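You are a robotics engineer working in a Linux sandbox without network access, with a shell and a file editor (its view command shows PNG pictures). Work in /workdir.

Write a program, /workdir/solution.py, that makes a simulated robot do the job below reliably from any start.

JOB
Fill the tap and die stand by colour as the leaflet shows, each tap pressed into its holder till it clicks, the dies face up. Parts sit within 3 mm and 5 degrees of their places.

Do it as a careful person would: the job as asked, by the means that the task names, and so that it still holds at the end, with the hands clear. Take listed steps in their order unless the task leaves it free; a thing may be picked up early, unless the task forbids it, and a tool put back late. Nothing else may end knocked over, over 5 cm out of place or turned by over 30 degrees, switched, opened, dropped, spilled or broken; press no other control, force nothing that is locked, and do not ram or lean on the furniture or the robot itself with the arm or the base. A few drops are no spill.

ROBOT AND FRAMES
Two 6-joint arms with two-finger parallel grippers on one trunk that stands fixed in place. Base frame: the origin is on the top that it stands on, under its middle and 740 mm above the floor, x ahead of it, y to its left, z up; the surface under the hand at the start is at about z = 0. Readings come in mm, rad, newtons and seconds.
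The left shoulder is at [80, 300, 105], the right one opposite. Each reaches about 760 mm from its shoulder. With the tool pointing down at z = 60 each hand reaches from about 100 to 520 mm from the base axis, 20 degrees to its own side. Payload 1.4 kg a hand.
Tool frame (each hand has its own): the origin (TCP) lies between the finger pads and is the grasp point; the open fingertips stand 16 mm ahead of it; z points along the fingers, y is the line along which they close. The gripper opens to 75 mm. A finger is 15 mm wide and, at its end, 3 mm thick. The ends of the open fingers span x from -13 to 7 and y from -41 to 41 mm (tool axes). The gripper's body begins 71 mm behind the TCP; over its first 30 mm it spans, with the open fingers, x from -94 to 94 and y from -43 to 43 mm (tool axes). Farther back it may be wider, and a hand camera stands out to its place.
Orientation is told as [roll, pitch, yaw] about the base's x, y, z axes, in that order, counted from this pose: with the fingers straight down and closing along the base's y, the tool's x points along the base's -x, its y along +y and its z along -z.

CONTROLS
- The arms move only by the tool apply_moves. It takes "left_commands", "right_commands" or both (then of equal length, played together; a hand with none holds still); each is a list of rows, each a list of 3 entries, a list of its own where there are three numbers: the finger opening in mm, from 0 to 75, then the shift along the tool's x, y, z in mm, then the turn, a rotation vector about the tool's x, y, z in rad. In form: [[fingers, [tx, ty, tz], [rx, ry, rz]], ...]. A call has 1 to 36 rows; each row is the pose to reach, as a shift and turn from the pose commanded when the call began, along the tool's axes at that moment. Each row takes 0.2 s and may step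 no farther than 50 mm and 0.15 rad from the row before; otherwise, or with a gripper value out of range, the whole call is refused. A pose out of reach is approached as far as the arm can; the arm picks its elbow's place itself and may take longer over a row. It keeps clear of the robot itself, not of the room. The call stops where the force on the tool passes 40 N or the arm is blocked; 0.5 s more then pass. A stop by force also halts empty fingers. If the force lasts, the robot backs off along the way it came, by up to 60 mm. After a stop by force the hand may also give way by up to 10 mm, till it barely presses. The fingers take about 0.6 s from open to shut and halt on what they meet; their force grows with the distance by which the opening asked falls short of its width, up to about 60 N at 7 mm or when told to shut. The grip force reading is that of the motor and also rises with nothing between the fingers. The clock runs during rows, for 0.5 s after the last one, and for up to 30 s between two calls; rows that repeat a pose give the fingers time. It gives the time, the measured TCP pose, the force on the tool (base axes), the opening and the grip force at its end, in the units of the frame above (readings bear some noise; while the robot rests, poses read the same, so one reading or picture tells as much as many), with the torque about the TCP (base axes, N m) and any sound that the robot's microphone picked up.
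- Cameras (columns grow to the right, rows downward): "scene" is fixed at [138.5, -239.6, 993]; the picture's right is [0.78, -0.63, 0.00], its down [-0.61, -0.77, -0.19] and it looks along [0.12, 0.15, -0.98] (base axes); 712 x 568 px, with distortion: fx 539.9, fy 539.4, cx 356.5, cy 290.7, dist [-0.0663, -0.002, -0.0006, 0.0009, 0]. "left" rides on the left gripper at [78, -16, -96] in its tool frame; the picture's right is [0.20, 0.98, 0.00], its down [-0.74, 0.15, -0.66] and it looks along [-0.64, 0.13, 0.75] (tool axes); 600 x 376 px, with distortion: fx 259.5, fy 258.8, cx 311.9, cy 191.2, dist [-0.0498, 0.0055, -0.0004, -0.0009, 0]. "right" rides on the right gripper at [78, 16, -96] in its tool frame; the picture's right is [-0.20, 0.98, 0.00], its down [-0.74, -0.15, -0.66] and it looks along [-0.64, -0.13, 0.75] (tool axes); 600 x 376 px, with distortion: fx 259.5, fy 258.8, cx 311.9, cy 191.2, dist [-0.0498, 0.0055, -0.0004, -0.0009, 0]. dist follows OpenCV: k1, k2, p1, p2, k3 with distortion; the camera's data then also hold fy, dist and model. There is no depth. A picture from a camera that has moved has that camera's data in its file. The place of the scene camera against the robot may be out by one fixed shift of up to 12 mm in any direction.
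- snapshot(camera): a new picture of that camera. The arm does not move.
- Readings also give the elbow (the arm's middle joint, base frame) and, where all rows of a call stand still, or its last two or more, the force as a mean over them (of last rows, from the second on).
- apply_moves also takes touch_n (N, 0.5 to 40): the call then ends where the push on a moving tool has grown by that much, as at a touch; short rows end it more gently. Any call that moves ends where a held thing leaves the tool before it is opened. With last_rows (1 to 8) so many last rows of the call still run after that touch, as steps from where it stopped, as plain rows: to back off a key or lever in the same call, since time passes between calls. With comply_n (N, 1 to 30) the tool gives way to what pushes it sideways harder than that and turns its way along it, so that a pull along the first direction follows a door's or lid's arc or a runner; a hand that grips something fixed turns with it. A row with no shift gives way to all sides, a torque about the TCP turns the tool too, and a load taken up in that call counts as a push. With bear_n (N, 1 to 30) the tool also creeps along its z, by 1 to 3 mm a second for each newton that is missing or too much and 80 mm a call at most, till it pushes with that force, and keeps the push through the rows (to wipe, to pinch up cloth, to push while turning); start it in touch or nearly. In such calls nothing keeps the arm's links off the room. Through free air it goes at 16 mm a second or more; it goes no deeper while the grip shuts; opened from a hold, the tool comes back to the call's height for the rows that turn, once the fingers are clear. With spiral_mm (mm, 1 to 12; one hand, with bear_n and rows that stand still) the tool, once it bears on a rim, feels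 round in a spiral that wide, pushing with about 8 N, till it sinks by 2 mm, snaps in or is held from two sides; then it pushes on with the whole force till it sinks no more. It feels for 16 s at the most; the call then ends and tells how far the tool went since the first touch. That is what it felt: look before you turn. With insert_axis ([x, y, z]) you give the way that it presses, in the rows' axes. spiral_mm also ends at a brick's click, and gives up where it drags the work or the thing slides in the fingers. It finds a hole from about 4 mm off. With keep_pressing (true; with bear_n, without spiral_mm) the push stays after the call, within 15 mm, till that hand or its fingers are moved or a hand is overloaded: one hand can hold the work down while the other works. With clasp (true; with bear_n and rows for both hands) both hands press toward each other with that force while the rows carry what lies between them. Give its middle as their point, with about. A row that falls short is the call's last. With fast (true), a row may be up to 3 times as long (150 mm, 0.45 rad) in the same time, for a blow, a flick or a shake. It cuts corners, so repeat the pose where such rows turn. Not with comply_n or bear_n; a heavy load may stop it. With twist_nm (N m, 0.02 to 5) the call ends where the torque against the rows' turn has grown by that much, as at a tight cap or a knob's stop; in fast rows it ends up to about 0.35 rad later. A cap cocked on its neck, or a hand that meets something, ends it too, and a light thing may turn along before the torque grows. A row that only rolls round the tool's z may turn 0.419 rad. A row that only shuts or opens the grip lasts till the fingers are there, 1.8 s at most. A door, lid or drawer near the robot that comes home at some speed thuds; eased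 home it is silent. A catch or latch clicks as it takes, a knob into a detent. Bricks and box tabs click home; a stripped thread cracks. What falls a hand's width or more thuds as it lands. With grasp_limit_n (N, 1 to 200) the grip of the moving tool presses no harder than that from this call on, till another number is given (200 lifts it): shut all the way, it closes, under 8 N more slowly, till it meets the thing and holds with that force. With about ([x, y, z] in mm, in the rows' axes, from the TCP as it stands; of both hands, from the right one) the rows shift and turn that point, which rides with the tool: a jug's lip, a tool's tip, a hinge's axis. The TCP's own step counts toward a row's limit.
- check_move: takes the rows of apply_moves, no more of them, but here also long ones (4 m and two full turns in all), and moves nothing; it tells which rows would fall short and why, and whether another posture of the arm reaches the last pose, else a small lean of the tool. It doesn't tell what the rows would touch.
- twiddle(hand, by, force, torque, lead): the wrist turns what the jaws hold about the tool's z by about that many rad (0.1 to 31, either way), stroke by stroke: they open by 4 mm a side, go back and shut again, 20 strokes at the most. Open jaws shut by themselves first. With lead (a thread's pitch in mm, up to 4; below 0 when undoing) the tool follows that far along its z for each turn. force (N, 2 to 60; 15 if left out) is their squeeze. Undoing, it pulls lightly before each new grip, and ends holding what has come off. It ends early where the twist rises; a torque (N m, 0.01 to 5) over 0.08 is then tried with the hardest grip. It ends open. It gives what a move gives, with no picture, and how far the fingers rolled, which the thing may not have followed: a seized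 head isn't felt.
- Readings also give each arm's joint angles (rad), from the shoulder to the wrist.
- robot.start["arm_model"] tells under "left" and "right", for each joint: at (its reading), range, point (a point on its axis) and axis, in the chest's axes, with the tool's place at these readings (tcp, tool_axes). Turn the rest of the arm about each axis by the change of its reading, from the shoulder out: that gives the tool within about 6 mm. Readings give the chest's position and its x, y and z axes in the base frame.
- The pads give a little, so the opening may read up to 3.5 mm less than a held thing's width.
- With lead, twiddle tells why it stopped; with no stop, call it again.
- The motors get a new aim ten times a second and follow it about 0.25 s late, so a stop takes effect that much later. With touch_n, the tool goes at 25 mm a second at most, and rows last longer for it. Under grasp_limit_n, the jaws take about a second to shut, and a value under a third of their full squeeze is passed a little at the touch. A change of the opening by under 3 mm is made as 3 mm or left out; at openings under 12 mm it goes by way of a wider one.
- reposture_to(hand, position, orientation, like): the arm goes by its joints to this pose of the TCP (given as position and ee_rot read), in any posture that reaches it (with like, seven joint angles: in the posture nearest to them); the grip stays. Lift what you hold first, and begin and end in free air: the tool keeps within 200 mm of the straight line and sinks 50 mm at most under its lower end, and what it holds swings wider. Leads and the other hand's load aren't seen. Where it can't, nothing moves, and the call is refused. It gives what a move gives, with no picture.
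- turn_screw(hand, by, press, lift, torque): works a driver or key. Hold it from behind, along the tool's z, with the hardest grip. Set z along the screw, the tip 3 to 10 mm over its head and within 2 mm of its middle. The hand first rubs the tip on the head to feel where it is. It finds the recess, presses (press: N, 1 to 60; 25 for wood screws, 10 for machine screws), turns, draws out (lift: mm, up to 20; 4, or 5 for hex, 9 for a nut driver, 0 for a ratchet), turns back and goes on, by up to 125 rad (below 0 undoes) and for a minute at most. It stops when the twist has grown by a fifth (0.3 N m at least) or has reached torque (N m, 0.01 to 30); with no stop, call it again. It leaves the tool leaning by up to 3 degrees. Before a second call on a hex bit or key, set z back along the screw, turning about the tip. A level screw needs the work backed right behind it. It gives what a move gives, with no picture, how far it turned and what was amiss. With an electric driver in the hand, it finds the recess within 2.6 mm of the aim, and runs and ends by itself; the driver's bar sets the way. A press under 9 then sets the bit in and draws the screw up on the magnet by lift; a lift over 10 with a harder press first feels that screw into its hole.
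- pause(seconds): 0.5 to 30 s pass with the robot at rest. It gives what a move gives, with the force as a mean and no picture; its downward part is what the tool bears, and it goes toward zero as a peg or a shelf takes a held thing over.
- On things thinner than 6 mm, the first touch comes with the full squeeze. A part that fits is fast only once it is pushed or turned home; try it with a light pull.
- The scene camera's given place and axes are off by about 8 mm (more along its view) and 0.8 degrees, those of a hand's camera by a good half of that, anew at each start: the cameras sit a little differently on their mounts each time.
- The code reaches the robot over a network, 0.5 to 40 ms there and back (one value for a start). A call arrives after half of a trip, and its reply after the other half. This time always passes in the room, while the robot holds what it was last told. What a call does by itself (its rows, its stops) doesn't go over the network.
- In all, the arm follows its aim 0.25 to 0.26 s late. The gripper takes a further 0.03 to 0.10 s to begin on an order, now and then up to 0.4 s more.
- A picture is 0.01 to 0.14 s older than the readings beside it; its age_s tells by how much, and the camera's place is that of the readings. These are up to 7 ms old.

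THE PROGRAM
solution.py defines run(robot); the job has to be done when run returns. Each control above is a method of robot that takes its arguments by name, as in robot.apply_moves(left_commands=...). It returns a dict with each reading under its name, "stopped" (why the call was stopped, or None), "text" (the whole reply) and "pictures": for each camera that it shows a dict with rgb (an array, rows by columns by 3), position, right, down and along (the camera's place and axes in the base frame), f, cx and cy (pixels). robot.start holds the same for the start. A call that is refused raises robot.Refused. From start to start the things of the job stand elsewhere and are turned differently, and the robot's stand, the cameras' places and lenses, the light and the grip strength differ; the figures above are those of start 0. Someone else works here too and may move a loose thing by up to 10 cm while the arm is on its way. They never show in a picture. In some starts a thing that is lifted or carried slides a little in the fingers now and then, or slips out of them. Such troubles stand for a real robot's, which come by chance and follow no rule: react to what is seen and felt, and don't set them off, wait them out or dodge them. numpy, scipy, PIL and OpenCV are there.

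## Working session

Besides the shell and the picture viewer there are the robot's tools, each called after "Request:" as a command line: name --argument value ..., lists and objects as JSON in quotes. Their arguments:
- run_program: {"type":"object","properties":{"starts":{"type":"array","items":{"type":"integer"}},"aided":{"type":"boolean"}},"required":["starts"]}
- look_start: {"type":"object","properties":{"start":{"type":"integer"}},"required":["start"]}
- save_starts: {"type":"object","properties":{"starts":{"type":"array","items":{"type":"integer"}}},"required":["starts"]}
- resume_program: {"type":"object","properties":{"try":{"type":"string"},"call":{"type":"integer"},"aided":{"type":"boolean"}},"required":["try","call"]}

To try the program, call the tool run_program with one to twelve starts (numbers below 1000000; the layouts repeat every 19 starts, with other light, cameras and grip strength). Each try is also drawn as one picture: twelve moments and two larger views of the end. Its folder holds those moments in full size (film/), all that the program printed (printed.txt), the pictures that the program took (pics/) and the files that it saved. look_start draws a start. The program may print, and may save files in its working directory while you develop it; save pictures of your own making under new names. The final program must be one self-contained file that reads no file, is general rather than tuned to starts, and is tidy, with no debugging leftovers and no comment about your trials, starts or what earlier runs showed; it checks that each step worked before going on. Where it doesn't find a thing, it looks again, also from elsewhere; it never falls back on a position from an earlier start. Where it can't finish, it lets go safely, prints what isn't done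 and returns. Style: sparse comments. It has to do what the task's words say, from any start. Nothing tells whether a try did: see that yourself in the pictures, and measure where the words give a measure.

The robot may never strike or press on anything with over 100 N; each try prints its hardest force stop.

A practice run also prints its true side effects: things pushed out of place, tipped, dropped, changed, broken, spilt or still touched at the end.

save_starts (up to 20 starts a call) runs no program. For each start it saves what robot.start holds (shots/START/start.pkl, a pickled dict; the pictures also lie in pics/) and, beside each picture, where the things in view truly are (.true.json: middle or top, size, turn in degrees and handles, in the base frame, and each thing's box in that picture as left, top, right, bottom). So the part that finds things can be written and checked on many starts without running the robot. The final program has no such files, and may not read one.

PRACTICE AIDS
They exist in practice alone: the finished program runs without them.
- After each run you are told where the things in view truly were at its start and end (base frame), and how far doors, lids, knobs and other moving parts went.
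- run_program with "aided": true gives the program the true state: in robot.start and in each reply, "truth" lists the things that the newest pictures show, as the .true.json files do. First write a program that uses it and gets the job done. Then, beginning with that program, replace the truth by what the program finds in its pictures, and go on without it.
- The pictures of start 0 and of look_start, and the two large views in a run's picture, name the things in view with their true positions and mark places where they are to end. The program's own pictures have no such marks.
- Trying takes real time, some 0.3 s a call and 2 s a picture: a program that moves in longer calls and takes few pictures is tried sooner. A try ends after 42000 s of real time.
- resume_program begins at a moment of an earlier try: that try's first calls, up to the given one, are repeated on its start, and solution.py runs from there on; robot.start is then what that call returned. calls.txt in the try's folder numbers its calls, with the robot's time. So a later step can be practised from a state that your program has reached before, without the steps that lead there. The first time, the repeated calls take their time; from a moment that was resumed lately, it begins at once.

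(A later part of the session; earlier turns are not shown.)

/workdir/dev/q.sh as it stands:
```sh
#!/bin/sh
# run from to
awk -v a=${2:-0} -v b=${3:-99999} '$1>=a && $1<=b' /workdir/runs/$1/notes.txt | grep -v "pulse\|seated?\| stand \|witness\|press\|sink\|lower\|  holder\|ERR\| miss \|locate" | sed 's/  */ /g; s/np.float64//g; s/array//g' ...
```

Request:
resume_program --try "061_start498" --call 592 --aided true

```text
start 498: the program ran to its end; ended at 999 s after 232 calls; force stops 0; side effects: none; picture: runs/065_start498/film.png
truly, at the start (base frame, mm): yellow tap holder middle [348.0, -346.0, 23.0], turned 85.0 degrees; yellow banded die middle [475.0, 206.0, 6.0], turned -50.0 degrees; red tap holder middle [584.0, -370.0, 23.0], turned 114.0 degrees; red banded die middle [252.0, 82.0, 7.0], turned -82.0 degrees; green tap holder middle [192.0, -276.0, 23.0], turned -133.0 degrees; green banded die middle [419.0, 140.0, 9.0], turned -90.0 degrees; blue tap holder middle [275.0, -386.0, 23.0], turned -150.0 degrees; blue banded die middle [175.0, -10.0, 11.0], turned -58.0 degrees; yellow ringed tap middle [448.0, 65.0, 49.0], turned -94.0 degrees; red ringed tap middle [318.0, 74.0, 54.0], turned -94.0 degrees; green ringed tap middle [513.0, 61.0, 61.0], turned -94.0 degrees; blue ringed tap middle [383.0, 70.0, 64.0], turned -94.0 degrees; knurled nut middle [357.0, 388.0, 86.0], turned -90.0 degrees; scrap tray middle [357.0, 261.0, 15.0], turned -90.0 degrees; chaser middle [333.0, 409.0, 45.0], turned -135.0 degrees; pipe guide middle [357.0, 433.0, 77.0], turned -90.0 degrees
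truly, at the end (base frame, mm): yellow tap holder middle [407.0, -50.0, 29.0], turned 91.0 degrees; yellow banded die middle [347.0, -50.0, 27.0], turned -100.0 degrees; red tap holder middle [407.0, -116.0, 29.0], turned 157.0 degrees; red banded die middle [347.0, -115.0, 29.0], turned 176.0 degrees; green tap holder middle [407.0, -182.0, 29.0], turned -136.0 degrees; green banded die middle [347.0, -182.0, 31.0], turned -57.0 degrees; blue tap holder middle [407.0, -254.0, 29.0], turned -69.0 degrees; blue banded die middle [347.0, -254.0, 33.0], turned -119.0 degrees; yellow ringed tap middle [407.0, -50.0, 72.0], turned -106.0 degrees; red ringed tap middle [407.0, -116.0, 77.0], turned -133.0 degrees; green ringed tap middle [407.0, -182.0, 84.0], turned -103.0 degrees; blue ringed tap middle [407.0, -254.0, 87.0], turned -22.0 degrees; scrap tray middle [357.0, 261.0, 15.0], turned -90.0 degrees; draining block middle [416.0, 71.0, 14.0], turned -95.0 degrees; die head leaflet middle [666.0, 378.0, 133.0], turned -90.0 degrees
All dies, holders and taps are in place.
real time 1030
```

Request:
run_program --starts '[497,711]' --aided true

```text
start 497: the program ran to its end; ended at 281 s after 139 calls; force stops 1, the hardest at 46 N; side effects: none; picture: runs/066_start497/film.png
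truly, at the start (base frame, mm): yellow tap holder middle [211.0, -413.0, 23.0], turned -51.0 degrees; yellow banded die middle [512.0, 96.0, 6.0], turned -19.0 degrees; red tap holder middle [483.0, -348.0, 23.0], turned 45.0 degrees; red banded die middle [242.0, 71.0, 7.0], turned 180.0 degrees; green tap holder middle [202.0, -289.0, 23.0], turned 158.0 degrees; green banded die middle [366.0, 77.0, 9.0], turned 39.0 degrees; blue tap holder middle [349.0, -415.0, 23.0], turned -140.0 degrees; blue banded die middle [212.0, 182.0, 11.0], turned -172.0 degrees; yellow ringed tap middle [402.0, 6.0, 49.0], turned -90.0 degrees; red ringed tap middle [272.0, 6.0, 54.0], turned -90.0 degrees; green ringed tap middle [467.0, 6.0, 61.0], turned -90.0 degrees; blue ringed tap middle [337.0, 6.0, 64.0], turned -90.0 degrees; knurled nut middle [357.0, 338.0, 86.0], turned -90.0 degrees; chaser middle [381.0, 359.0, 45.0], turned -45.0 degrees; pipe guide middle [357.0, 383.0, 77.0], turned -90.0 degrees; die head cover middle [357.0, 383.0, 71.0], turned -90.0 degrees
truly, at the end (base frame, mm): yellow tap holder middle [211.0, -413.0, 23.0], turned -51.0 degrees; yellow banded die middle [512.0, 96.0, 6.0], turned -19.0 degrees; red tap holder middle [483.0, -348.0, 23.0], turned 45.0 degrees; red banded die middle [242.0, 71.0, 7.0], turned 180.0 degrees; green tap holder middle [202.0, -289.0, 23.0], turned 158.0 degrees; green banded die middle [366.0, 77.0, 9.0], turned 39.0 degrees; blue tap holder middle [349.0, -415.0, 23.0], turned -140.0 degrees; blue banded die middle [212.0, 182.0, 11.0], turned -172.0 degrees; yellow ringed tap middle [117.0, -31.0, 5.0], turned 53.0 degrees; red ringed tap middle [186.0, -64.0, 7.0], turned 28.0 degrees; green ringed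 tap middle [100.0, -68.0, 9.0], turned -129.0 degrees; blue ringed tap middle [337.0, 7.0, 64.0], turned -89.0 degrees; knurled nut middle [357.0, 338.0, 86.0], turned -90.0 degrees; pipe guide middle [357.0, 383.0, 77.0], turned -90.0 degrees; chaser middle [333.0, 359.0, 45.0], turned -135.0 degrees; die head cover middle [357.0, 383.0, 71.0], turned -90.0 degrees
Not done: yellow die, red die, green die, blue die, yellow holder, red holder, green holder, blue holder, yellow tap, red tap, green tap, blue tap
real time 307

start 711: the program ran to its end; ended at 971 s after 585 calls; force stops 1, the hardest at 46 N; side effects: none; picture: runs/066_start711/film.png
truly, at the start (base frame, mm): yellow tap holder middle [227.0, -341.0, 23.0], turned -78.0 degrees; yellow banded die middle [409.0, 270.0, 6.0], turned 149.0 degrees; red tap holder middle [427.0, -324.0, 23.0], turned 177.0 degrees; red banded die middle [244.0, 126.0, 7.0], turned -97.0 degrees; green tap holder middle [212.0, -118.0, 23.0], turned -126.0 degrees; green banded die middle [462.0, 146.0, 9.0], turned -98.0 degrees; blue tap holder middle [346.0, -385.0, 23.0], turned -79.0 degrees; blue banded die middle [112.0, 103.0, 11.0], turned 137.0 degrees; yellow ringed tap middle [340.0, 54.0, 49.0], turned -89.0 degrees; red ringed tap middle [210.0, 52.0, 54.0], turned -89.0 degrees; green ringed tap middle [405.0, 55.0, 61.0], turned -89.0 degrees; blue ringed tap middle [275.0, 53.0, 64.0], turned -89.0 degrees; knurled nut middle [307.0, 388.0, 86.0], turned -90.0 degrees; scrap tray middle [307.0, 261.0, 15.0], turned -90.0 degrees; chaser middle [331.0, 409.0, 45.0], turned -45.0 degrees; pipe guide middle [307.0, 433.0, 77.0], turned -90.0 degrees
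truly, at the end (base frame, mm): yellow tap holder middle [227.0, -341.0, 23.0], turned -78.0 degrees; red tap holder middle [427.0, -324.0, 23.0], turned 177.0 degrees; green tap holder middle [212.0, -119.0, 23.0], turned -125.0 degrees; blue tap holder middle [346.0, -385.0, 23.0], turned -79.0 degrees; blue banded die middle [112.0, 103.0, 11.0], turned 137.0 degrees; yellow ringed tap middle [237.0, -186.0, 5.0], turned 176.0 degrees; red ringed tap middle [25.0, -154.0, 6.0], turned 29.0 degrees; green ringed tap middle [108.0, -146.0, 9.0], turned 28.0 degrees; blue ringed tap middle [275.0, 54.0, 64.0], turned -90.0 degrees; knurled nut middle [307.0, 388.0, 86.0], turned -90.0 degrees; scrap tray middle [307.0, 261.0, 15.0], turned -90.0 degrees; draining block middle [308.0, 54.0, 14.0], turned -90.0 degrees; die head leaflet middle [616.0, 378.0, 133.0], turned -90.0 degrees; tap set leaflet middle [630.0, -138.0, 133.0], turned -91.0 degrees
Not done: yellow die, red die, green die, blue die, yellow holder, red holder, green holder, blue holder, yellow tap, red tap, green tap, blue tap
real time 1226
```

```bash
cd /workdir; sh dev/q.sh 065_start498 42 | grep -v "spot\|in hand" | head -50; for r in 066_start497 066_start711; do echo == $r; grep "TEST\|SNAG\|TRUE\|REMARK\| gap \|found" runs/$r/notes.txt | grep -v "others \[\]" | sed 's/  */ /g; s/ ringed tap//' | cut -c1-130; done
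```

```text
 55 found [337.3 38.1 10. ] 89
 55 TRUE blue ringed tap [352.0, 37.0, 10.0] tilt 88 [-7.0, 27.0]
 55 green tap right (yaw 27 tilt 36) 13.0 [ 393.7 -182.8 28. ] None
 60 at grasp [ 6.8 5.6 -18.7]
 64 at grasp [ 1.9 -1.5 -0.3]
 65 gap 16.7 49.9
 85 REMARK None ['heard: snap']
 90 TRUE green ringed tap [407.0, -182.0, 84.0] tilt 0 [28.0, 140.0]
 91 blue tap right (yaw -10 tilt 6) 107.6 [139.8 13.7 8.8] CRAMPED 7 lean 7 skew 0
 96 at grasp [ 1.8 1.8 -14. ]
 102 at grasp [-0.6 -0.1 -1.2]
 104 gap 15.0 50.1
 145 blue tap right (yaw -59 tilt -37) 52.0 [ 394.9 -255. 28. ] None
 149 at grasp [ -5.2 8.9 -11.9]
 151 at grasp [0.8 0.1 0.8]
 153 gap 20.4 50.2
 158 SNAG the arm met something
 158 TRUE blue ringed tap [413.0, -251.0, 125.0] tilt 1 [66.0, 185.0]
 163 SNAG the arm met something
 163 TRUE blue ringed tap [412.0, -252.0, 126.0] tilt 1 [67.0, 186.0]
 168 SNAG the arm met something
 168 TRUE blue ringed tap [412.0, -253.0, 127.0] tilt 1 [68.0, 187.0]
 193 blue tap right (yaw 71 tilt 20) 2.7 [ 394.8 -255. 28. ] None
 197 at grasp [ 2.3 5.8 -12.6]
 200 at grasp [ 0.3 -0.2 0.8]
 201 gap 20.7 50.0
 221 REMARK None ['heard: snap']
 226 TRUE blue ringed tap [407.0, -254.0, 87.0] tilt 0 [28.0, 146.0]
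== 066_start497
 51 gap 8.8 54.2
 69 found [ 81.6 -82.6 5.8] 89
 69 TRUE yellow [93.0, -84.0, 5.0] tilt 90 [-1.0, 11.0]
 69 TEST lay yellow tap near [ 258.5 -144.6 0. ] 23
 71 SNAG the part is not where it was
 78 gap 12.8 54.0
 87 REMARK None ['heard: thud']
 98 found [ 86.5 -67.5 6.7] 89
 98 TRUE red [98.0, -69.0, 7.0] tilt 89 [-4.0, 17.0]
 98 TEST lay red tap near [ 259.6 -251.2 0. ] 34
 107 gap 12.8 54.5
 110 REMARK stopped in row 6 (right hand): the held thing left the tool; the commanded pose is now the measured one ['stopped in r
 110 SNAG the arm was stopped
 126 gap 16.5 54.1
 133 REMARK stopped in row 3 (right hand): the force on the tool passed its limit at 46 N (the readings are from after the stop); 
 133 SNAG the arm was stopped
 134 REMARK None ['stops so far: 1, the hardest at 46 N']
 135 REMARK None ['stops so far: 1, the hardest at 46 N']
 136 REMARK None ['stops so far: 1, the hardest at 46 N']
 137 REMARK None ['stops so far: 1, the hardest at 46 N']
 138 REMARK None ['stops so far: 1, the hardest at 46 N']
 139 REMARK None ['stops so far: 1, the hardest at 46 N']
== 066_start711
 52 gap 8.8 54.2
 73 found [135. -65.5 5.8] 89
 73 TRUE yellow [139.0, -70.0, 5.0] tilt 90 [-1.0, 12.0]
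 73 TEST lay yellow tap near [ 216. -178.5 0. ] 39
 81 gap 8.6 53.3
 104 TRUE yellow [239.0, -184.0, 5.0] tilt 90 [0.0, 10.0]
 115 found [ 235.5 -179.7 5.8] 89
 115 TRUE yellow [239.0, -184.0, 5.0] tilt 90 [0.0, 10.0]
 123 TEST yellow tap right (yaw 95 tilt 18) 129.1 [ 155.5 -120. 4.9] CRAMPED 70 lean -8 aside -6.2
 138 gap 0.0 38.0
 140 SNAG the grasp missed
 141 TRUE yellow [240.0, -184.0, 5.0] tilt 90 [-1.0, 11.0]
 149 TEST yellow tap right (yaw -84 tilt -6) 136.7 [ 155.5 -120. 4.9] CRAMPED 70 lean 8 aside 6.2
 152 SNAG the part is not where it was
 153 TRUE yellow [240.0, -184.0, 5.0] tilt 90 [-1.0, 11.0]
 162 found [ 235.7 -179.9 5.8] 89
 162 TRUE yellow [240.0, -184.0, 5.0] tilt 90 [-1.0, 11.0]
 170 TEST yellow tap right (yaw 91 tilt -6) 144.8 [ 170.5 -120. 4.9] CRAMPED 25 lean -8 aside -6.3
 181 gap 0.0 40.5
 183 SNAG the grasp missed
 184 TRUE yellow [240.0, -185.0, 5.0] tilt 90 [-2.0, 11.0]
 192 TEST yellow tap right (yaw -88 tilt -6) 141.3 [133.7 -49.8 4.9] CRAMPED 25 lean 8 aside 8.7
 204 gap 0.0 42.0
 206 SNAG the grasp missed
 207 TRUE yellow [240.0, -183.0, 5.0] tilt 90 [-2.0, 11.0]
 215 TEST yellow tap right (yaw 91 tilt 6) 154.4 [ 170.5 -120. 4.9] CRAMPED 52 lean -8 aside -6.2
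 226 gap 0.0 41.4
 228 SNAG the grasp missed
 229 TRUE yellow [240.0, -183.0, 5.0] tilt 90 [-2.0, 11.0]
 237 TEST yellow tap left (yaw -88 tilt 28) 186.6 [ 46.3 -100.2 4.9] CRAMPED 43 lean 8 aside 6.3
 240 SNAG the part is not where it was
 241 TRUE yellow [240.0, -183.0, 5.0] tilt 90 [-2.0, 11.0]
 251 gap 12.8 53.6
 258 REMARK stopped in row 3 (right hand): the force on the tool passed its limit at 46 N (the readings are from after the stop); 
 258 SNAG the arm was stopped
 259 REMARK None ['stops so far: 1, the hardest at 46 N']
 260 REMARK None ['stops so far: 1, the hardest at 46 N']
 261 REMARK None ['stops so far: 1, the hardest at 46 N']
 262 REMARK None ['stops so far: 1, the hardest at 46 N']
 263 REMARK None ['stops so far: 1, the hardest at 46 N']
 264 REMARK None ['stops so far: 1, the hardest at 46 N']
 266 REMARK None ['stops so far: 1, the hardest at 46 N']
 268 REMARK None ['stops so far: 1, the hardest at 46 N']
 269 REMARK None ['stops so far: 1, the hardest at 46 N']
 270 REMARK None ['stops so far: 1, the hardest at 46 N']
 272 REMARK None ['stops so far: 1, the hardest at 46 N']
 272 gap 17.2 54.1
 274 REMARK None ['stops so far: 1, the hardest at 46 N']
 275 REMARK None ['stops so far: 1, the hardest at 46 N']
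 277 REMARK None ['stops so far: 1, the hardest at 46 N']
 278 REMARK None ['stops so far: 1, the hardest at 46 N']
 279 REMARK None ['stops so far: 1, the hardest at 46 N']
 280 REMARK None ['stops so far: 1, the hardest at 46 N']
 281 REMARK None ['stops so far: 1, the hardest at 46 N']
 282 REMARK None ['stops so far: 1, the hardest at 46 N']
 284 REMARK None ['stops so far: 1, the hardest at 46 N']
 286 REMARK None ['stops so far: 1, the hardest at 46 N']
 288 REMARK None ['stops so far: 1, the hardest at 46 N']
 290 REMARK None ['stops so far: 1, the hardest at 46 N']
 291 found [ 133.9 -135.8 8.1] 89
 291 TRUE green [136.0, -140.0, 9.0] tilt 88 [-5.0, 22.0]
 291 TEST lay green tap near [ 212.4 -173.2 0. ] 27
 292 REMARK None ['stops so far: 1, the hardest at 46 N']
 294 REMARK None ['stops so far: 1, the hardest at 46 N']
 296 REMARK None ['stops so far: 1, the hardest at 46 N']
 297 REMARK None ['stops so far: 1, the hardest at 46 N']
 298 REMARK None ['stops so far: 1, the hardest at 46 N']
 300 REMARK None ['stops so far: 1, the hardest at 46 N']
 301 REMARK None ['stops so far: 1, the hardest at 46 N']
 301 gap 12.8 53.9
 303 REMARK None ['stops so far: 1, the hardest at 46 N']
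 304 REMARK None ['stops so far: 1, the hardest at 46 N']
 306 REMARK None ['stops so far: 1, the hardest at 46 N']
 307 REMARK None ['stops so far: 1, the hardest at 46 N']
 308 REMARK None ['stops so far: 1, the hardest at 46 N']
 309 REMARK None ['stops so far: 1, the hardest at 46 N']
 310 REMARK None ['stops so far: 1, the hardest at 46 N']
 311 REMARK None ['stops so far: 1, the hardest at 46 N']
 312 REMARK None ['stops so far: 1, the hardest at 46 N']
 314 REMARK None ['stops so far: 1, the hardest at 46 N']
 315 REMARK None ['stops so far: 1, the hardest at 46 N']
 316 REMARK None ['stops so far: 1, the hardest at 46 N']
 317 REMARK None ['stops so far: 1, the hardest at 46 N']
 319 REMARK None ['stops so far: 1, the hardest at 46 N']
 320 REMARK None ['stops so far: 1, the hardest at 46 N']
 321 REMARK None ['stops so far: 1, the hardest at 46 N']
 322 REMARK None ['stops so far: 1, the hardest at 46 N']
 323 REMARK None ['stops so far: 1, the hardest at 46 N']
 324 TRUE green [186.0, -147.0, 9.0] tilt 88 [-3.0, 20.0]
 324 TEST others [('draining block', [308.0, 54.0, 14.0], -90.0)]
 326 REMARK None ['stops so far: 1, the hardest at 46 N']
 328 REMARK None ['stops so far: 1, the hardest at 46 N']
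 330 REMARK None ['stops so far: 1, the hardest at 46 N']
 332 REMARK None ['stops so far: 1, the hardest at 46 N']
 333 found [ 182.3 -143.3 8.1] 89
 333 TRUE green [186.0, -147.0, 9.0] tilt 88 [-3.0, 20.0]
 343 TEST green tap right (yaw 15 tilt 6) 76.7 [ 94.8 -76.3 7. ] CRAMPED 91 lean 6 aside -0.2
 344 REMARK None ['stops so far: 1, the hardest at 46 N']
 346 REMARK None ['stops so far: 1, the hardest at 46 N']
 347 REMARK None ['stops so far: 1, the hardest at 46 N']
 349 REMARK None ['stops so far: 1, the hardest at 46 N']
 351 REMARK None ['stops so far: 1, the hardest at 46 N']
 352 REMARK None ['stops so far: 1, the hardest at 46 N']
 352 gap 16.6 54.5
 354 REMARK None ['stops so far: 1, the hardest at 46 N']
 355 REMARK None ['stops so far: 1, the hardest at 46 N']
 357 REMARK None ['stops so far: 1, the hardest at 46 N']
 358 REMARK None ['stops so far: 1, the hardest at 46 N']
 359 REMARK None ['stops so far: 1, the hardest at 46 N']
 360 REMARK None ['stops so far: 1, the hardest at 46 N']
 361 REMARK None ['stops so far: 1, the hardest at 46 N']
 362 REMARK None ['stops so far: 1, the hardest at 46 N']
 362 TEST laid [ 121.7 -126.4 8.1]
 363 TRUE green [125.0, -130.0, 13.0] tilt 95 [-1.0, 27.0]
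 399 TEST free again
 399 TRUE green [125.0, -130.0, 13.0] tilt 95 [-1.0, 27.0]
 399 TEST lay green tap far [ 411.2 -136.4 0. ] 17
 400 REMARK None ['stops so far: 1, the hardest at 46 N']
 402 REMARK None ['stops so far: 1, the hardest at 46 N']
 404 REMARK None ['stops so far: 1, the hardest at 46 N']
 405 REMARK None ['stops so far: 1, the hardest at 46 N']
 406 REMARK None ['stops so far: 1, the hardest at 46 N']
 408 REMARK None ['stops so far: 1, the hardest at 46 N']
 409 REMARK None ['stops so far: 1, the hardest at 46 N']
 409 gap 12.6 54.3
 411 REMARK None ['stops so far: 1, the hardest at 46 N']
 412 REMARK None ['stops so far: 1, the hardest at 46 N']
 414 REMARK None ['stops so far: 1, the hardest at 46 N']
 415 REMARK None ['stops so far: 1, the hardest at 46 N']
 416 REMARK None ['stops so far: 1, the hardest at 46 N']
 417 REMARK None ['stops so far: 1, the hardest at 46 N']
 418 REMARK None ['stops so far: 1, the hardest at 46 N']
 419 REMARK None ['stops so far: 1, the hardest at 46 N']
 420 REMARK None ['stops so far: 1, the hardest at 46 N']
 422 REMARK None ['stops so far: 1, the hardest at 46 N']
 423 REMARK None ['stops so far: 1, the hardest at 46 N']
 425 REMARK None ['stops so far: 1, the hardest at 46 N']
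 426 REMARK None ['stops so far: 1, the hardest at 46 N']
 427 REMARK None ['stops so far: 1, the hardest at 46 N']
 428 REMARK None ['stops so far: 1, the hardest at 46 N']
 429 REMARK None ['stops so far: 1, the hardest at 46 N']
 430 TRUE green [405.0, -143.0, 8.0] tilt 89 [-5.0, 22.0]
 432 REMARK None ['stops so far: 1, the hardest at 46 N']
 434 REMARK None ['stops so far: 1, the hardest at 46 N']
 436 REMARK None ['stops so far: 1, the hardest at 46 N']
 438 REMARK None ['stops so far: 1, the hardest at 46 N']
 439 found [ 402.3 -134.9 8.1] 89
 439 TRUE green [405.0, -143.0, 8.0] tilt 89 [-5.0, 22.0]
 439 TEST green tap right (yaw 90 tilt 18) 89.2 [ 94.8 -76.3 7. ] CRAMPED 43 lean 6 aside -0.1
 440 REMARK None ['stops so far: 1, the hardest at 46 N']
 442 REMARK None ['stops so far: 1, the hardest at 46 N']
 443 REMARK None ['stops so far: 1, the hardest at 46 N']
 444 REMARK None ['stops so far: 1, the hardest at 46 N']
 445 REMARK None ['stops so far: 1, the hardest at 46 N']
 446 REMARK None ['stops so far: 1, the hardest at 46 N']
 448 REMARK None ['stops so far: 1, the hardest at 46 N']
 450 REMARK None ['stops so far: 1, the hardest at 46 N']
 451 REMARK None ['stops so far: 1, the hardest at 46 N']
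 451 gap 12.5 54.3
 453 REMARK None ['stops so far: 1, the hardest at 46 N']
 454 REMARK None ['stops so far: 1, the hardest at 46 N']
 456 REMARK None ['stops so far: 1, the hardest at 46 N']
 457 REMARK None ['stops so far: 1, the hardest at 46 N']
 458 REMARK None ['stops so far: 1, the hardest at 46 N']
 459 REMARK None ['stops so far: 1, the hardest at 46 N']
 460 REMARK None ['stops so far: 1, the hardest at 46 N']
 461 REMARK None ['stops so far: 1, the hardest at 46 N']
 461 TEST laid [ 121.7 -127.5 8.1]
 462 TRUE green [123.0, -133.0, 9.0] tilt 88 [-5.0, 22.0]
 498 TEST free again
 498 TRUE green [123.0, -133.0, 9.0] tilt 88 [-5.0, 22.0]
 498 TEST lay green tap far [ 412. -180.3 0. ] 17
 499 REMARK None ['stops so far: 1, the hardest at 46 N']
 501 REMARK None ['stops so far: 1, the hardest at 46 N']
 503 REMARK None ['stops so far: 1, the hardest at 46 N']
 505 REMARK None ['stops so far: 1, the hardest at 46 N']
 506 REMARK None ['stops so far: 1, the hardest at 46 N']
 506 gap 13.0 53.9
 508 REMARK None ['stops so far: 1, the hardest at 46 N']
 509 REMARK None ['stops so far: 1, the hardest at 46 N']
 511 REMARK None ['stops so far: 1, the hardest at 46 N']
 512 REMARK None ['stops so far: 1, the hardest at 46 N']
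 513 REMARK None ['stops so far: 1, the hardest at 46 N']
 514 REMARK None ['stops so far: 1, the hardest at 46 N']
 515 REMARK None ['stops so far: 1, the hardest at 46 N']
 516 REMARK None ['stops so far: 1, the hardest at 46 N']
 517 REMARK None ['stops so far: 1, the hardest at 46 N']
 519 REMARK None ['stops so far: 1, the hardest at 46 N']
 521 REMARK None ['stops so far: 1, the hardest at 46 N']
 522 REMARK None ['stops so far: 1, the hardest at 46 N']
 523 REMARK None ['stops so far: 1, the hardest at 46 N']
 524 REMARK None ['stops so far: 1, the hardest at 46 N']
 525 REMARK None ['stops so far: 1, the hardest at 46 N']
 526 TRUE green [398.0, -191.0, 8.0] tilt 89 [-5.0, 22.0]
 526 TEST others [('draining block', [308.0, 54.0, 14.0], -90.0)]
 528 REMARK None ['stops so far: 1, the hardest at 46 N']
 530 REMARK None ['stops so far: 1, the hardest at 46 N']
 532 REMARK None ['stops so far: 1, the hardest at 46 N']
 534 REMARK None ['stops so far: 1, the hardest at 46 N']
 535 found [ 393.3 -183.5 8.1] 89
 535 TRUE green [398.0, -191.0, 8.0] tilt 89 [-5.0, 22.0]
 535 TEST green tap right (yaw 90 tilt 6) 115.1 [ 79.8 -91.3 7. ] CRAMPED 43 lean 6 aside 6.3
 536 REMARK None ['stops so far: 1, the hardest at 46 N']
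 538 REMARK None ['stops so far: 1, the hardest at 46 N']
 539 REMARK None ['stops so far: 1, the hardest at 46 N']
 540 REMARK None ['stops so far: 1, the hardest at 46 N']
 542 REMARK None ['stops so far: 1, the hardest at 46 N']
 544 REMARK None ['stops so far: 1, the hardest at 46 N']
 545 REMARK None ['stops so far: 1, the hardest at 46 N']
 545 gap 12.6 53.8
 547 REMARK None ['stops so far: 1, the hardest at 46 N']
 548 REMARK None ['stops so far: 1, the hardest at 46 N']
 550 REMARK None ['stops so far: 1, the hardest at 46 N']
 551 REMARK None ['stops so far: 1, the hardest at 46 N']
 552 REMARK None ['stops so far: 1, the hardest at 46 N']
 553 REMARK None ['stops so far: 1, the hardest at 46 N']
 554 REMARK None ['stops so far: 1, the hardest at 46 N']
 555 REMARK None ['stops so far: 1, the hardest at 46 N']
 555 TEST laid [ 107.6 -142.5 8.1]
 556 TRUE green [108.0, -146.0, 9.0] tilt 88 [-4.0, 21.0]
 584 TEST free again
 584 TRUE green [108.0, -146.0, 9.0] tilt 88 [-4.0, 21.0]
 585 REMARK None ['stops so far: 1, the hardest at 46 N']
```

```bash
cd /workdir && ls && ls dev tmp | head -150 && wc -l src/*.py && diff -r tmp/src_v14 src
```

```text
dev
pics
runs
shots
solution.py
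src
start0
tmp
dev:
arm1.py
both.sh
cam0.py
cmp.py
drops.py
e1.py
e10.py
e11.py
e12.py
e13.py
e14.py
e15.py
e16.py
e17.py
e18.py
e19.py
e2.py
e20.py
e21.py
e22.py
e23.py
e3.py
e4.py
e5.py
e6.py
e7.py
e8.py
e9.py
ed.py
ends.py
final.py
kin0.py
late.py
lib.py
lib10.py
lib8.py
lib9.py
mem.py
mem2.py
mk.sh
mon.sh
n.sh
p2c.py
pics.py
pp.py
probe.py
q.sh
rec.py
shapefit.py
smoke.py
sum.py
sv.py
t1.py
t10.py
t100.py
t101.py
t102.py
t103.py
t104.py
t105.py
t106.py
t107.py
t108.py
t109.py
t11.py
t110.py
t111.py
t112.py
t113.py
t114.py
t115.py
t116.py
t12.py
t13.py
t14.py
t15.py
t16.py
t17.py
t18.py
t19.py
t2.py
t20.py
t21.py
t22.py
t23.py
t24.py
t25.py
t26.py
t27.py
t28.py
t3.py
t30.py
t31.py
t32.py
t33.py
t34.py
t35.py
t36.py
t37.py
t38.py
t39.py
t4.py
t40.py
t41.py
t42.py
t43.py
t5.py
t50.py
t51.py
t52.py
t53.py
t54.py
t55.py
t56.py
t57.py
t58.py
t59.py
t6.py
t60.py
t61.py
t62.py
t63.py
t64.py
t65.py
t66.py
t67.py
t68.py
t69.py
t7.py
t70.py
t71.py
t72.py
t73.py
t74.py
t75.py
t76.py
t77.py
t78.py
t8.py
t80.py
t81.py
t82.py
t83.py
t84.py
t85.py
t86.py
t87.py
t88.py
t89.py
   191 src/a_geom.py
   575 src/b_vision.py
   363 src/c_arm.py
    69 src/d_space.py
   309 src/e_bench.py
   320 src/f_plan.py
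   576 src/g_job.py
  2403 total
diff -r tmp/src_v14/f_plan.py src/f_plan.py
148,149c148,149
<     def cramped_grasps(self, arm, shape, T):
<         """Grasps with barely opened fingers, for a part in a tight spot."""
---
>     def cramped_grasps(self, arm, shape, T, asides=(0,)):
>         """Grasps with barely opened fingers, for a part in a tight spot; set aside, they wedge a tap off a wall."""
151,152c151,153
<         for waist, turn, lean, extra in shape.holds() if lying(T) else shape.standing_holds():
<             poses = [shape.grasp(T, rot(UP * (np.arctan2(way[1], way[0]) + turn)) @ rot([lean, 0, 0]) @ tool_rot(yaw, tilt), waist)
---
>         for (waist, turn, lean, extra), aside in itertools.product(shape.holds() if lying(T) else shape.standing_holds(), asides):
>             R = rot(UP * (np.arctan2(way[1], way[0]) + turn)) @ rot([lean, 0, 0])
>             poses = [shifted(shape.grasp(T, R @ tool_rot(yaw, tilt), waist), aside * R[:, 1])
156c157,161
<                 found.append(Move(cost + extra + 10, arm, poses[best], inv(poses[best]) @ T, waist))
---
>                 # A wedging finger may brush the wall.
>                 G = shifted(poses[best], -0.2 * aside * R[:, 1])
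>                 found.append(Move(cost + extra + 10 + 0.3 * aside ** 2, arm, G, inv(G) @ T, waist))
>         if isinstance(shape, Tap) and not any(asides) and all(move.cost > 35 for move in found):
>             found += self.cramped_grasps(arm, shape, T, (-11, -8, -5, 5, 8, 11))
diff -r tmp/src_v14/g_job.py src/g_job.py
21,22c21,22
<         goal = arm.chain.ik(T)
<         corners = None if goal is None else self.planner.route(arm, goal, arm.gap, self.held if arm is self.arm else None)
---
>         goal, gap = arm.chain.ik(T), max(arm.gap, arm.opening)
>         corners = None if goal is None else self.planner.route(arm, goal, gap, self.held if arm is self.arm else None)
295a296
>         aside = (move.grasp - shape.grasp(planned, move.grasp[:3, :3], move.waist))[:3, 3]
299c300
<             return shape.grasp(T, rot(UP * rotvec(R)[2]) @ move.grasp[:3, :3], move.waist)
---
>             return shifted(shape.grasp(T, rot(UP * rotvec(R)[2]) @ move.grasp[:3, :3], move.waist), aside)
318c319
<             if not back and norm(miss[:2]) < 2.6 + 0.4 * turn and abs(miss[2]) < 1.6 + 0.4 * turn:
---
>             if not back and (norm(aside) > 1 or norm(miss[:2]) < 2.6 + 0.4 * turn and abs(miss[2]) < 1.6 + 0.4 * turn):
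333c334,335
<         arm.grip(gap)
---
>         if arm.gap >= 3:
>             arm.grip(gap)
```

```bash
cd /workdir && cat src/f_plan.py
```

```text
# ---------------------------------------------------------------- planning

class Move:
    """One way to carry a part: the arm, its grasp and the part's pose in the hand, and where the part is put."""

    def __init__(self, cost, arm=None, grasp=None, held=None, waist=None, target=None):
        self.cost, self.arm, self.grasp, self.held, self.waist, self.target = cost, arm, grasp, held, waist, target


def opening(shape, held, cramped=False):
    return shape.span(held) + (10 if cramped else 18)


def backed(T, distance):
    return shifted(T, -distance * T[:3, 2])


class Planner:
    TILTS = np.radians([-42, -37, -30, -20, -10, 0, 10, 20, 27, 32, 36, 40, 44, 48])
    TURNS = np.radians([0] + [s * a for a in range(12, 121, 12) for s in (1, -1)])
    LEVERS = np.array([420, 420, 330, 230, 190, 100])
    APPROACH, HOVER = 45.0, 14.0

    def __init__(self, bench):
        self.bench, self.random = bench, np.random.default_rng(0)
        self.failed, self.known = [], {}

    def clearance(self, arm, Q, gap, held=None, skip=(), onto=None):
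        """For each posture, the distances to things around and to what lies beneath; at a grasp, the other arm is parked."""
        bench, hand = self.bench, np.s_[:, :-Arm.LINK_BALLS]
        C, r = arm.balls(Q, gap, held)
        near = np.minimum(bench.ground.distance(C), norm(C[..., :2]) - 50)
        for shape, thing in bench.things.items():
            if shape not in skip:
                close = (norm(C[..., :2] - thing.T[:2, 3]) < shape.height + 90) & (C[..., 2] < 240)
                near[close] = np.minimum(near[close], part_distance(C[close], shape, thing.T))
        if bench.rack is not None:
            near = np.minimum(near, box_distance(C, bench.rack, bench.RACK_HALF, bench.RACK_HEIGHT))
        for a, b, radius in arm.bones(Q):
            near[hand] = np.minimum(near[hand], line_distance(C[hand], a, b) - radius + 6)
        for other in bench.arms:
            if other is not arm:
                q = other.chain.ik(other.parking) if onto else other.posture
                centres, radii = other.balls(q[None], 75)
                for p, radius in zip(centres[0, -Arm.UPPER_BALLS:], radii[-Arm.UPPER_BALLS:] + 25):
                    near = np.minimum(near, norm(C - p) - radius)
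                near = np.minimum(near, norm(C - at(other.chain.fk(q), (-25, 0, -35))) - 95)
                for a, b, radius in other.bones(q[None]):
                    near = np.minimum(near, line_distance(C, a, b) - radius)
        table, stand = C[..., 2] + (0 if onto else -30), box_distance(C, bench.stand.T, Stand.half, Stand.height)
        if onto:
            (stand if onto == "stand" else table)[:, :-Arm.BODY_BALLS] += 15
        return (near - r).min(1), (np.minimum(table, stand) - r).min(1)

    def costs(self, arm, lines, gap, skip, onto):
        """What each line of tool poses costs: infinite where it is out of reach or touches something."""
        costs, reached, Q = np.full(len(lines), np.inf), [], []
        for i, line in enumerate(lines):
            postures = arm.chain.postures(line)
            margin = min(map(arm.chain.margin, postures)) if len(postures) == len(line) else 0
            if margin > 0.06:
                q = postures[0]
                swing = (14 if onto == "stand" else 2) * (q[4] - np.pi / 2) ** 2
                past_mast = 5 * ramp(q[0], 1.4, 1.8)
                costs[i] = 10 * np.exp(-margin / 0.08) + 0.8 * q[5] ** 2 + swing + 10 * np.exp(-q[2] / 0.3) + past_mast
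                reached.append(i)
                Q += postures
        if reached:
            clear = np.minimum(*self.clearance(arm, np.array(Q), gap, None, skip, onto)).reshape(len(reached), -1).min(1)
            costs[reached] += np.where(clear > 1, 50 * np.exp(-np.maximum(clear, 0) / 5), np.inf)
        return costs

    def sunk(self, shape, T):
        return not lying(T) and (self.bench.on_stand(T[:3, 3]) or isinstance(shape, Tap))

    def lift(self, shape, T):
        """How far a part has to rise to be free of its seat."""
        return self.HOVER + shape.depth * self.sunk(shape, T)

    def line(self, shape, T, G):
        """The tool's poses round a grasp G of a part at T: there, on the way in, and lifted."""
        raised = shifted(G, UP * self.lift(shape, T))
        return [G, raised, backed(G, self.APPROACH / 3), backed(G, self.APPROACH * 2 / 3), backed(G, self.APPROACH)]

    def hidden(self, shape, T, eyes):
        """What it costs that other parts stand between each eye and a part."""
        mark = at(T, UP * shape.mark)
        P, room = mark + (eyes - mark)[:, None] * np.linspace(0.15, 0.85, 12)[:, None], np.full(len(eyes), 100.0)
        for other, where in self.bench.others(shape):
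            if norm(where[:2, 3] - mark[:2]) < 150:
                room = np.minimum(room, part_distance(P, other, where).min(1))
        return 4 * ramp(room, 9, 1)

    def obscured(self, shape, T, eyes):
        """From 0 to 1, how badly each eye sees the paint of a part: end on, or past something."""
        mark = at(T, UP * shape.mark)
        rays = unit(eyes - mark)
        room = self.bench.room(mark + rays[:, None] * np.arange(shape.slim + 6, 150, 7)[:, None], shape).min(1)
        return np.maximum(ramp(np.abs(rays @ T[:3, 2]), 0.8, 0.97), ramp(room, 5, 0))

    def cheapest_pose(self, arm, shape, T, poses, cramped=False):
        """The cost and the number of the best of some tool poses at a part."""
        onto, gap = "stand" if self.bench.on_stand(T[:3, 3]) else "table", opening(shape, inv(poses[0]) @ T, cramped)
        costs = self.costs(arm, [self.line(shape, T, G) for G in poses], gap, [shape], onto)
        eyes = np.array([(backed(G, back) @ arm.mount)[:3, 3] for G in poses for back in (0, 30)])
        costs += (14 * self.obscured(shape, T, eyes) if cramped else self.hidden(shape, T, eyes)).reshape(-1, 2).sum(1)
        if isinstance(shape, Tap) and lying(T):
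            # Seen end on, a tap does not show its ring.
            costs += 60 * ramp(np.abs(unit(eyes - at(T, UP * shape.mark)) @ T[:3, 2]), 0.89, 0.96).reshape(-1, 2).sum(1)
        for G in self.failed:
            D = inv(G) @ poses
            turns = np.arccos(np.clip(np.trace(D, axis1=1, axis2=2) / 2 - 1, -1, 1))
            costs += 40 * np.exp(-turns / 0.2 - norm(D[:, :3, 3]) / 20)
        return costs.min(), costs.argmin()

    def best_line(self, arm, shape, T, tool_pose):
        """The cheapest of the tool's poses at a part, over all headings that its lie allows."""

        def price(yaws):
            cost, best = self.cheapest_pose(arm, shape, T, [tool_pose(yaw) for yaw in yaws])
            return cost, yaws[best]

        if abs(T[2, 2]) < 0.9:
            cost, yaw = price(np.arctan2(T[1, 2], T[0, 2]) + np.array([0, np.pi]))
        else:
            d = T[:2, 3] - arm.chain.base
            cost, yaw = price(np.arctan2(d[1], d[0]) + self.TURNS)
            if 5 < cost < np.inf:
                cost, yaw = price(yaw + np.radians([0, -8, -4, 4, 8]))
        return cost, tool_pose(yaw)

    def grasps(self, arm, shape, T):
        """The best grasp for each tilt; a holder that lies close to something is also taken by its ends."""
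        key = arm.side, T.tobytes()
            found = self.known[key] = []
            for turn in (0, np.pi / 2) if norm(T[:2, 3] - arm.chain.base) < 720 else ():
                if turn and not (isinstance(shape, Holder) and lying(T) and sum(move.cost < 12 for move in found) < 6):
                    break
                for tilt in self.TILTS:
                    cost, G = self.best_line(arm, shape, T, lambda yaw: shape.grasp(T, tool_rot(yaw + turn, tilt)))
                    if np.isfinite(cost):
                        found.append(Move(cost + 2 * (tilt - 0.2) ** 2, arm, G, inv(G) @ T))
        return sorted(self.known[key], key=lambda move: move.cost)

    def cramped_grasps(self, arm, shape, T, asides=(0,)):
        """Grasps with barely opened fingers, for a part in a tight spot; set aside, they wedge a tap off a wall."""
        way, found = T[:2, 2] if lying(T) else T[:2, 3] - arm.chain.base, []
        for (waist, turn, lean, extra), aside in itertools.product(shape.holds() if lying(T) else shape.standing_holds(), asides):
            R = rot(UP * (np.arctan2(way[1], way[0]) + turn)) @ rot([lean, 0, 0])
            poses = [shifted(shape.grasp(T, R @ tool_rot(yaw, tilt), waist), aside * R[:, 1])
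                     for yaw in (0, np.pi)[:1 + lying(T)] for tilt in np.radians([-42, -30, -18, -6, 6, 18, 28, 36, 42, 46, 49])]
            cost, best = self.cheapest_pose(arm, shape, T, poses, True)
            if np.isfinite(cost):
                # A wedging finger may brush the wall.
                G = shifted(poses[best], -0.2 * aside * R[:, 1])
                found.append(Move(cost + extra + 10 + 0.3 * aside ** 2, arm, G, inv(G) @ T, waist))
        if isinstance(shape, Tap) and not any(asides) and all(move.cost > 35 for move in found):
            found += self.cramped_grasps(arm, shape, T, (-11, -8, -5, 5, 8, 11))
        return sorted(found, key=lambda move: move.cost)

    def allowed(self, move):
        return all(move.arm.allows(backed(move.grasp, back)) for back in (-7, self.APPROACH))

    def placing(self, arm, shape, held, target):
        """The best tool pose that puts a held part on the target, with the fingers closing level."""
        on_stand, axis = self.bench.on_stand(target[:3, 3]), held[:3, 2]
        tilt = np.arctan2(-axis[0], -axis[2])
        if upright(target) and abs(tilt) > 1.15 or endwise(held) and not lying(target):
            return np.inf, None
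        # On the open bench, a part that is set down a little aslant rights itself.
        tilt -= np.sign(tilt) * np.radians(angle(target[:3, 2], UP))
        lean = (np.clip(tilt, -0.65, 0.8) - tilt) * (not on_stand and not endwise(held) and (upright(target) or isinstance(shape, Die)))
        lean = lean if upright(target) else np.clip(lean, -0.15, 0.15)
        level = tool_rot(0, 0.2)[0] if endwise(held) else (0, 1, 0)
        grip = inv(pose(frame(level, rot([0, lean, 0]) @ axis), held[:3, 3]))

        def tool_pose(yaw):
            return pose(frame((-np.sin(yaw), np.cos(yaw), 0), target[:3, 2]), target[:3, 3] + UP * shape.radius * abs(lean)) @ grip

        cost, G = self.best_line(arm, shape, target, tool_pose)
        return cost + 500 * lean ** 2 + ((14 if tilt > 0 else 28) * tilt ** 2 + 40 * tilt ** 4) * on_stand, G

    def direct(self, shape, T, target, limit=np.inf):
        best = Move(limit)
        # A cramped grasp only serves to bring a part into the open.
        casual = lying(target) or not lying(T) and not self.bench.on_stand(target[:3, 3])
        for arm in self.bench.arms:
            if norm(target[:2, 3] - arm.chain.base) < 680:
                for move in self.grasps(arm, shape, T):
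                    if move.cost < best.cost and (casual or not move.waist):
                        cost = move.cost + self.placing(arm, shape, move.held, target)[0]
                        if cost < best.cost:
                            best = Move(cost, arm, move.grasp, move.held, move.waist, target)
        return best

    def room(self, P, shape):
        return np.minimum(self.bench.ground.distance(P * (1, 1, 0) + 20 * UP), self.bench.room(P, shape))

    def free_spots(self, shape, count=6):
        """Clear places on the bench between the arms, where a part can be set down for a new grasp."""
        P = np.mgrid[90:480:15, -330:260:15, 20:21].reshape(3, -1).T.astype(float)
        room = self.room(P, shape)
        reach = np.array([norm(P[:, :2] - arm.chain.base) for arm in self.bench.arms])
        merit = np.minimum(room, 75) - 0.15 * np.maximum(reach - 400, 0).sum(0) - 0.5 * np.maximum(220 - reach, 0).sum(0)
        spots = []
        for p in P[np.argsort(-merit)][np.sort(-merit) < 0][:400]:
            if len(spots) < count and all(norm(p[:2] - s[:2, 3]) > 50 for s in spots):
                spots.append(flat(*p[:2]))
        return [s for s in spots if room[np.argmin(norm(P[:, :2] - s[:2, 3]))] > shape.radius + 12]

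    def lies(self, shape, spots, count, sags):
        """Poses on its side at some spots, with a number of headings each, in which both ends of a part have room."""
        poses = [shape.laid(*spot[:3, 3], yaw, sag) for spot in spots for yaw in np.arange(count) * 2 * np.pi / count for sag in sags]
        return [T for T in poses if self.room(at(T, [UP * 0, UP * shape.height]), shape).min() > shape.slim + 4]

    def cheapest(self, shape, T, stations):
        """The best move to any station; these are given with the cost of going on from them."""
        best = Move(np.inf)
        for onward, target in sorted(stations, key=lambda s: s[0]):
            if onward + 1 < best.cost:
                move = self.direct(shape, T, target, best.cost - onward)
                if move.arm:
                    best, move.cost = move, move.cost + onward
        return best

    def next_move(self, shape):
        """The next move for a part: home if that is safe, else to a place and a lie from which it gets there."""
        T, stations, self.known = self.bench.things[shape].T, [(0, self.bench.home(shape))], {}
        for arm in self.bench.arms:
            self.known[arm.side, T.tobytes()] = list(filter(self.allowed, self.grasps(arm, shape, T)))
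        best = self.cheapest(shape, T, stations)
        spots = self.free_spots(shape) if best.cost > 9 else []
        if spots and not isinstance(shape, Tap):
            stations += [(self.cheapest(shape, spot, stations).cost + 4, spot) for spot in spots]
            best = self.cheapest(shape, T, stations)
        if best.cost <= 25:
            return best
        for arm in self.bench.arms * (not self.sunk(shape, T)):
            self.known[arm.side, T.tobytes()] += itertools.islice(filter(self.allowed, self.cramped_grasps(arm, shape, T)), 4)
        if not upright(T) and any(self.grasps(arm, shape, T) for arm in self.bench.arms):
            nearest = sorted(stations, key=lambda s: s[0])[:3]
            stations += [(self.cheapest(shape, lie, nearest).cost + 12, lie) for lie in self.lies(shape, spots, 12, shape.sags[:1])]
            overturned = [] if lying(T) else [shape.laid(*spot[:3, 3], 0, -np.pi / 2) for spot in spots]
            stations += [(self.cheapest(shape, over, stations).cost + 8, over) for over in overturned]
        return self.cheapest(shape, T, stations)

    def spare(self, arm, shape, held):
        """A free place where a held part can be set down."""
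        spots = self.free_spots(shape)
        poses = spots + self.lies(shape, spots, 6, shape.sags)
        return min(poses, key=lambda T: self.placing(arm, shape, held, T)[0] - 100 * T[2, 2], default=None)

    def vantages(self, arm, point, slopes, distances, turns=(0, 20, -20, 45, -45)):
        """Clear tool poses from which an arm's camera sees a point."""
        d = point[:2] - arm.chain.base
        for distance, slope, turn in itertools.product(distances, np.radians(slopes), np.radians(turns)):
            heading = np.arctan2(d[1], d[0]) + turn
            R, ray = tool_rot(heading, 1.2 - slope), rot(UP * heading) @ (np.cos(slope), 0, -np.sin(slope))
            T = pose(R, point - distance * ray - R @ arm.mount[:3, 3])
            q, sight = arm.chain.ik(T), self.bench.ground.distance(point - np.arange(90, distance, 10)[:, None] * ray)
            if arm.chain.margin(q) > 0.1 and sight.min() > 0 and np.min(self.clearance(arm, q[None], 75)) > 22:
                yield T

    def lowered(self, arm, Q, held):
        """Postures like the given ones, in which a held part just clears the bench or what stands on it."""
        poses, found = [shifted(T, -UP * held[0].lowest(T @ held[1])) for T in map(arm.chain.fk, Q)], []
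        for z in range(57, 200, 14):
            Q = [arm.chain.ik(shifted(T, UP * z)) for T in poses]
            reached = [i for i, q in enumerate(Q) if arm.chain.margin(q) > 0.1]
            if reached:
                clear = np.min(self.clearance(arm, np.array([Q[i] for i in reached]), arm.gap, held), 0) > 28
                found += [Q[i] for i in np.compress(clear, reached)]
                poses = [poses[i] for i in np.compress(~clear, reached)]
        return found

    def route(self, arm, goal, gap, held=None):
        """Corner postures of a clear way to a goal, or None; it wants more room away from its ends, and carries parts low."""
        nodes, limits = np.array([arm.posture, goal]), arm.chain.limits
        ends = np.array(self.clearance(arm, nodes, gap, held)) - 2

        def rate(Q):
            """The room that each posture lacks, and the height that it has to spare."""
            wanted = np.minimum((ends[:, None] + 0.12 * norm((Q[:, None] - nodes[:2]) * self.LEVERS)).min(2), 24)
            clear = np.hstack([self.clearance(arm, part, gap, held) for part in np.array_split(Q, len(Q) // 2000 + 1)])
            return (wanted - clear).max(0) + 100 * (clear[0] < min(3, ends[0].min())), clear[1] - 24

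        ratings = np.full((2, 2, 2), np.nan)
        drawn_in = [arm.chain.ik(arm.lookout(0, radius, z, 0, tilt)) for radius, z, tilt in ((260, 210, 15), (150, 270, 32))]
        for count in (0, 90, 150, 300) if held else (0, 25, 60, 150, 300):
            if count:
                f = self.random.uniform(-0.2, 1.2, (6 * count, 1)).clip(0, 1)
                Q = nodes[0] + f * (goal - nodes[0])
                Q += (self.random.choice(drawn_in, len(Q)) - Q) * self.random.uniform(-0.7, 1, f.shape).clip(0) * (0, 1, 1, 1, 1, 0)
                Q += self.random.normal(0, self.random.uniform(0.05, 0.45, f.shape) * (0.4, 1, 1, 1, 0.5, 0.7))
                Q = np.clip(Q, limits[:, 0] + 0.1, limits[:, 1] - 0.1)
                if held:
                    Q = self.random.permutation(np.vstack([Q[:count // 2], *self.lowered(arm, Q[-2 * count:], held)]))
                Q = np.vstack([arm.came_by, Q])
                nodes = np.vstack([nodes, Q[rate(Q)[0] < 0][:count]])
            new = (0, len(nodes) - ratings.shape[1])
            lack, height = ratings = np.pad(ratings, ((0, 0), new, new), constant_values=np.nan)
            lengths = norm((nodes[:, None] - nodes) * self.LEVERS)
            linked = lengths <= np.sort(lengths, 1)[:, min(7, len(nodes) - 1), None]
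            linked[:2] |= lengths[:2] < (np.inf if count < 100 else 300)
            i, j = np.nonzero(np.triu((linked | linked.T) & np.isnan(lack), 1))
            if len(i):
                steps = (lengths[i, j] / 14).astype(int) + 2
                along = rate(np.vstack([np.linspace(nodes[a], nodes[b], n) for a, b, n in zip(i, j, steps)]))
                ratings[:, i, j] = ratings[:, j, i] = np.maximum.reduceat(along, np.cumsum(steps) - steps, 1).clip(0)
            costs = np.where(lack < 14, lengths * (1 + height / 50 * bool(held)) + 60 + 100 * lack, 0)
            way, before = [0], dijkstra(costs, indices=1, return_predecessors=True)[1]
            while before[way[-1]] >= 0:
                way.append(before[way[-1]])
            self.worst = lack[way[:-1], way[1:]].max() if way[1:] else 100  #D
            if way[1:] and lack[way[:-1], way[1:]].max() <= count / 22:
                return nodes[way[1:]]
        return None
```

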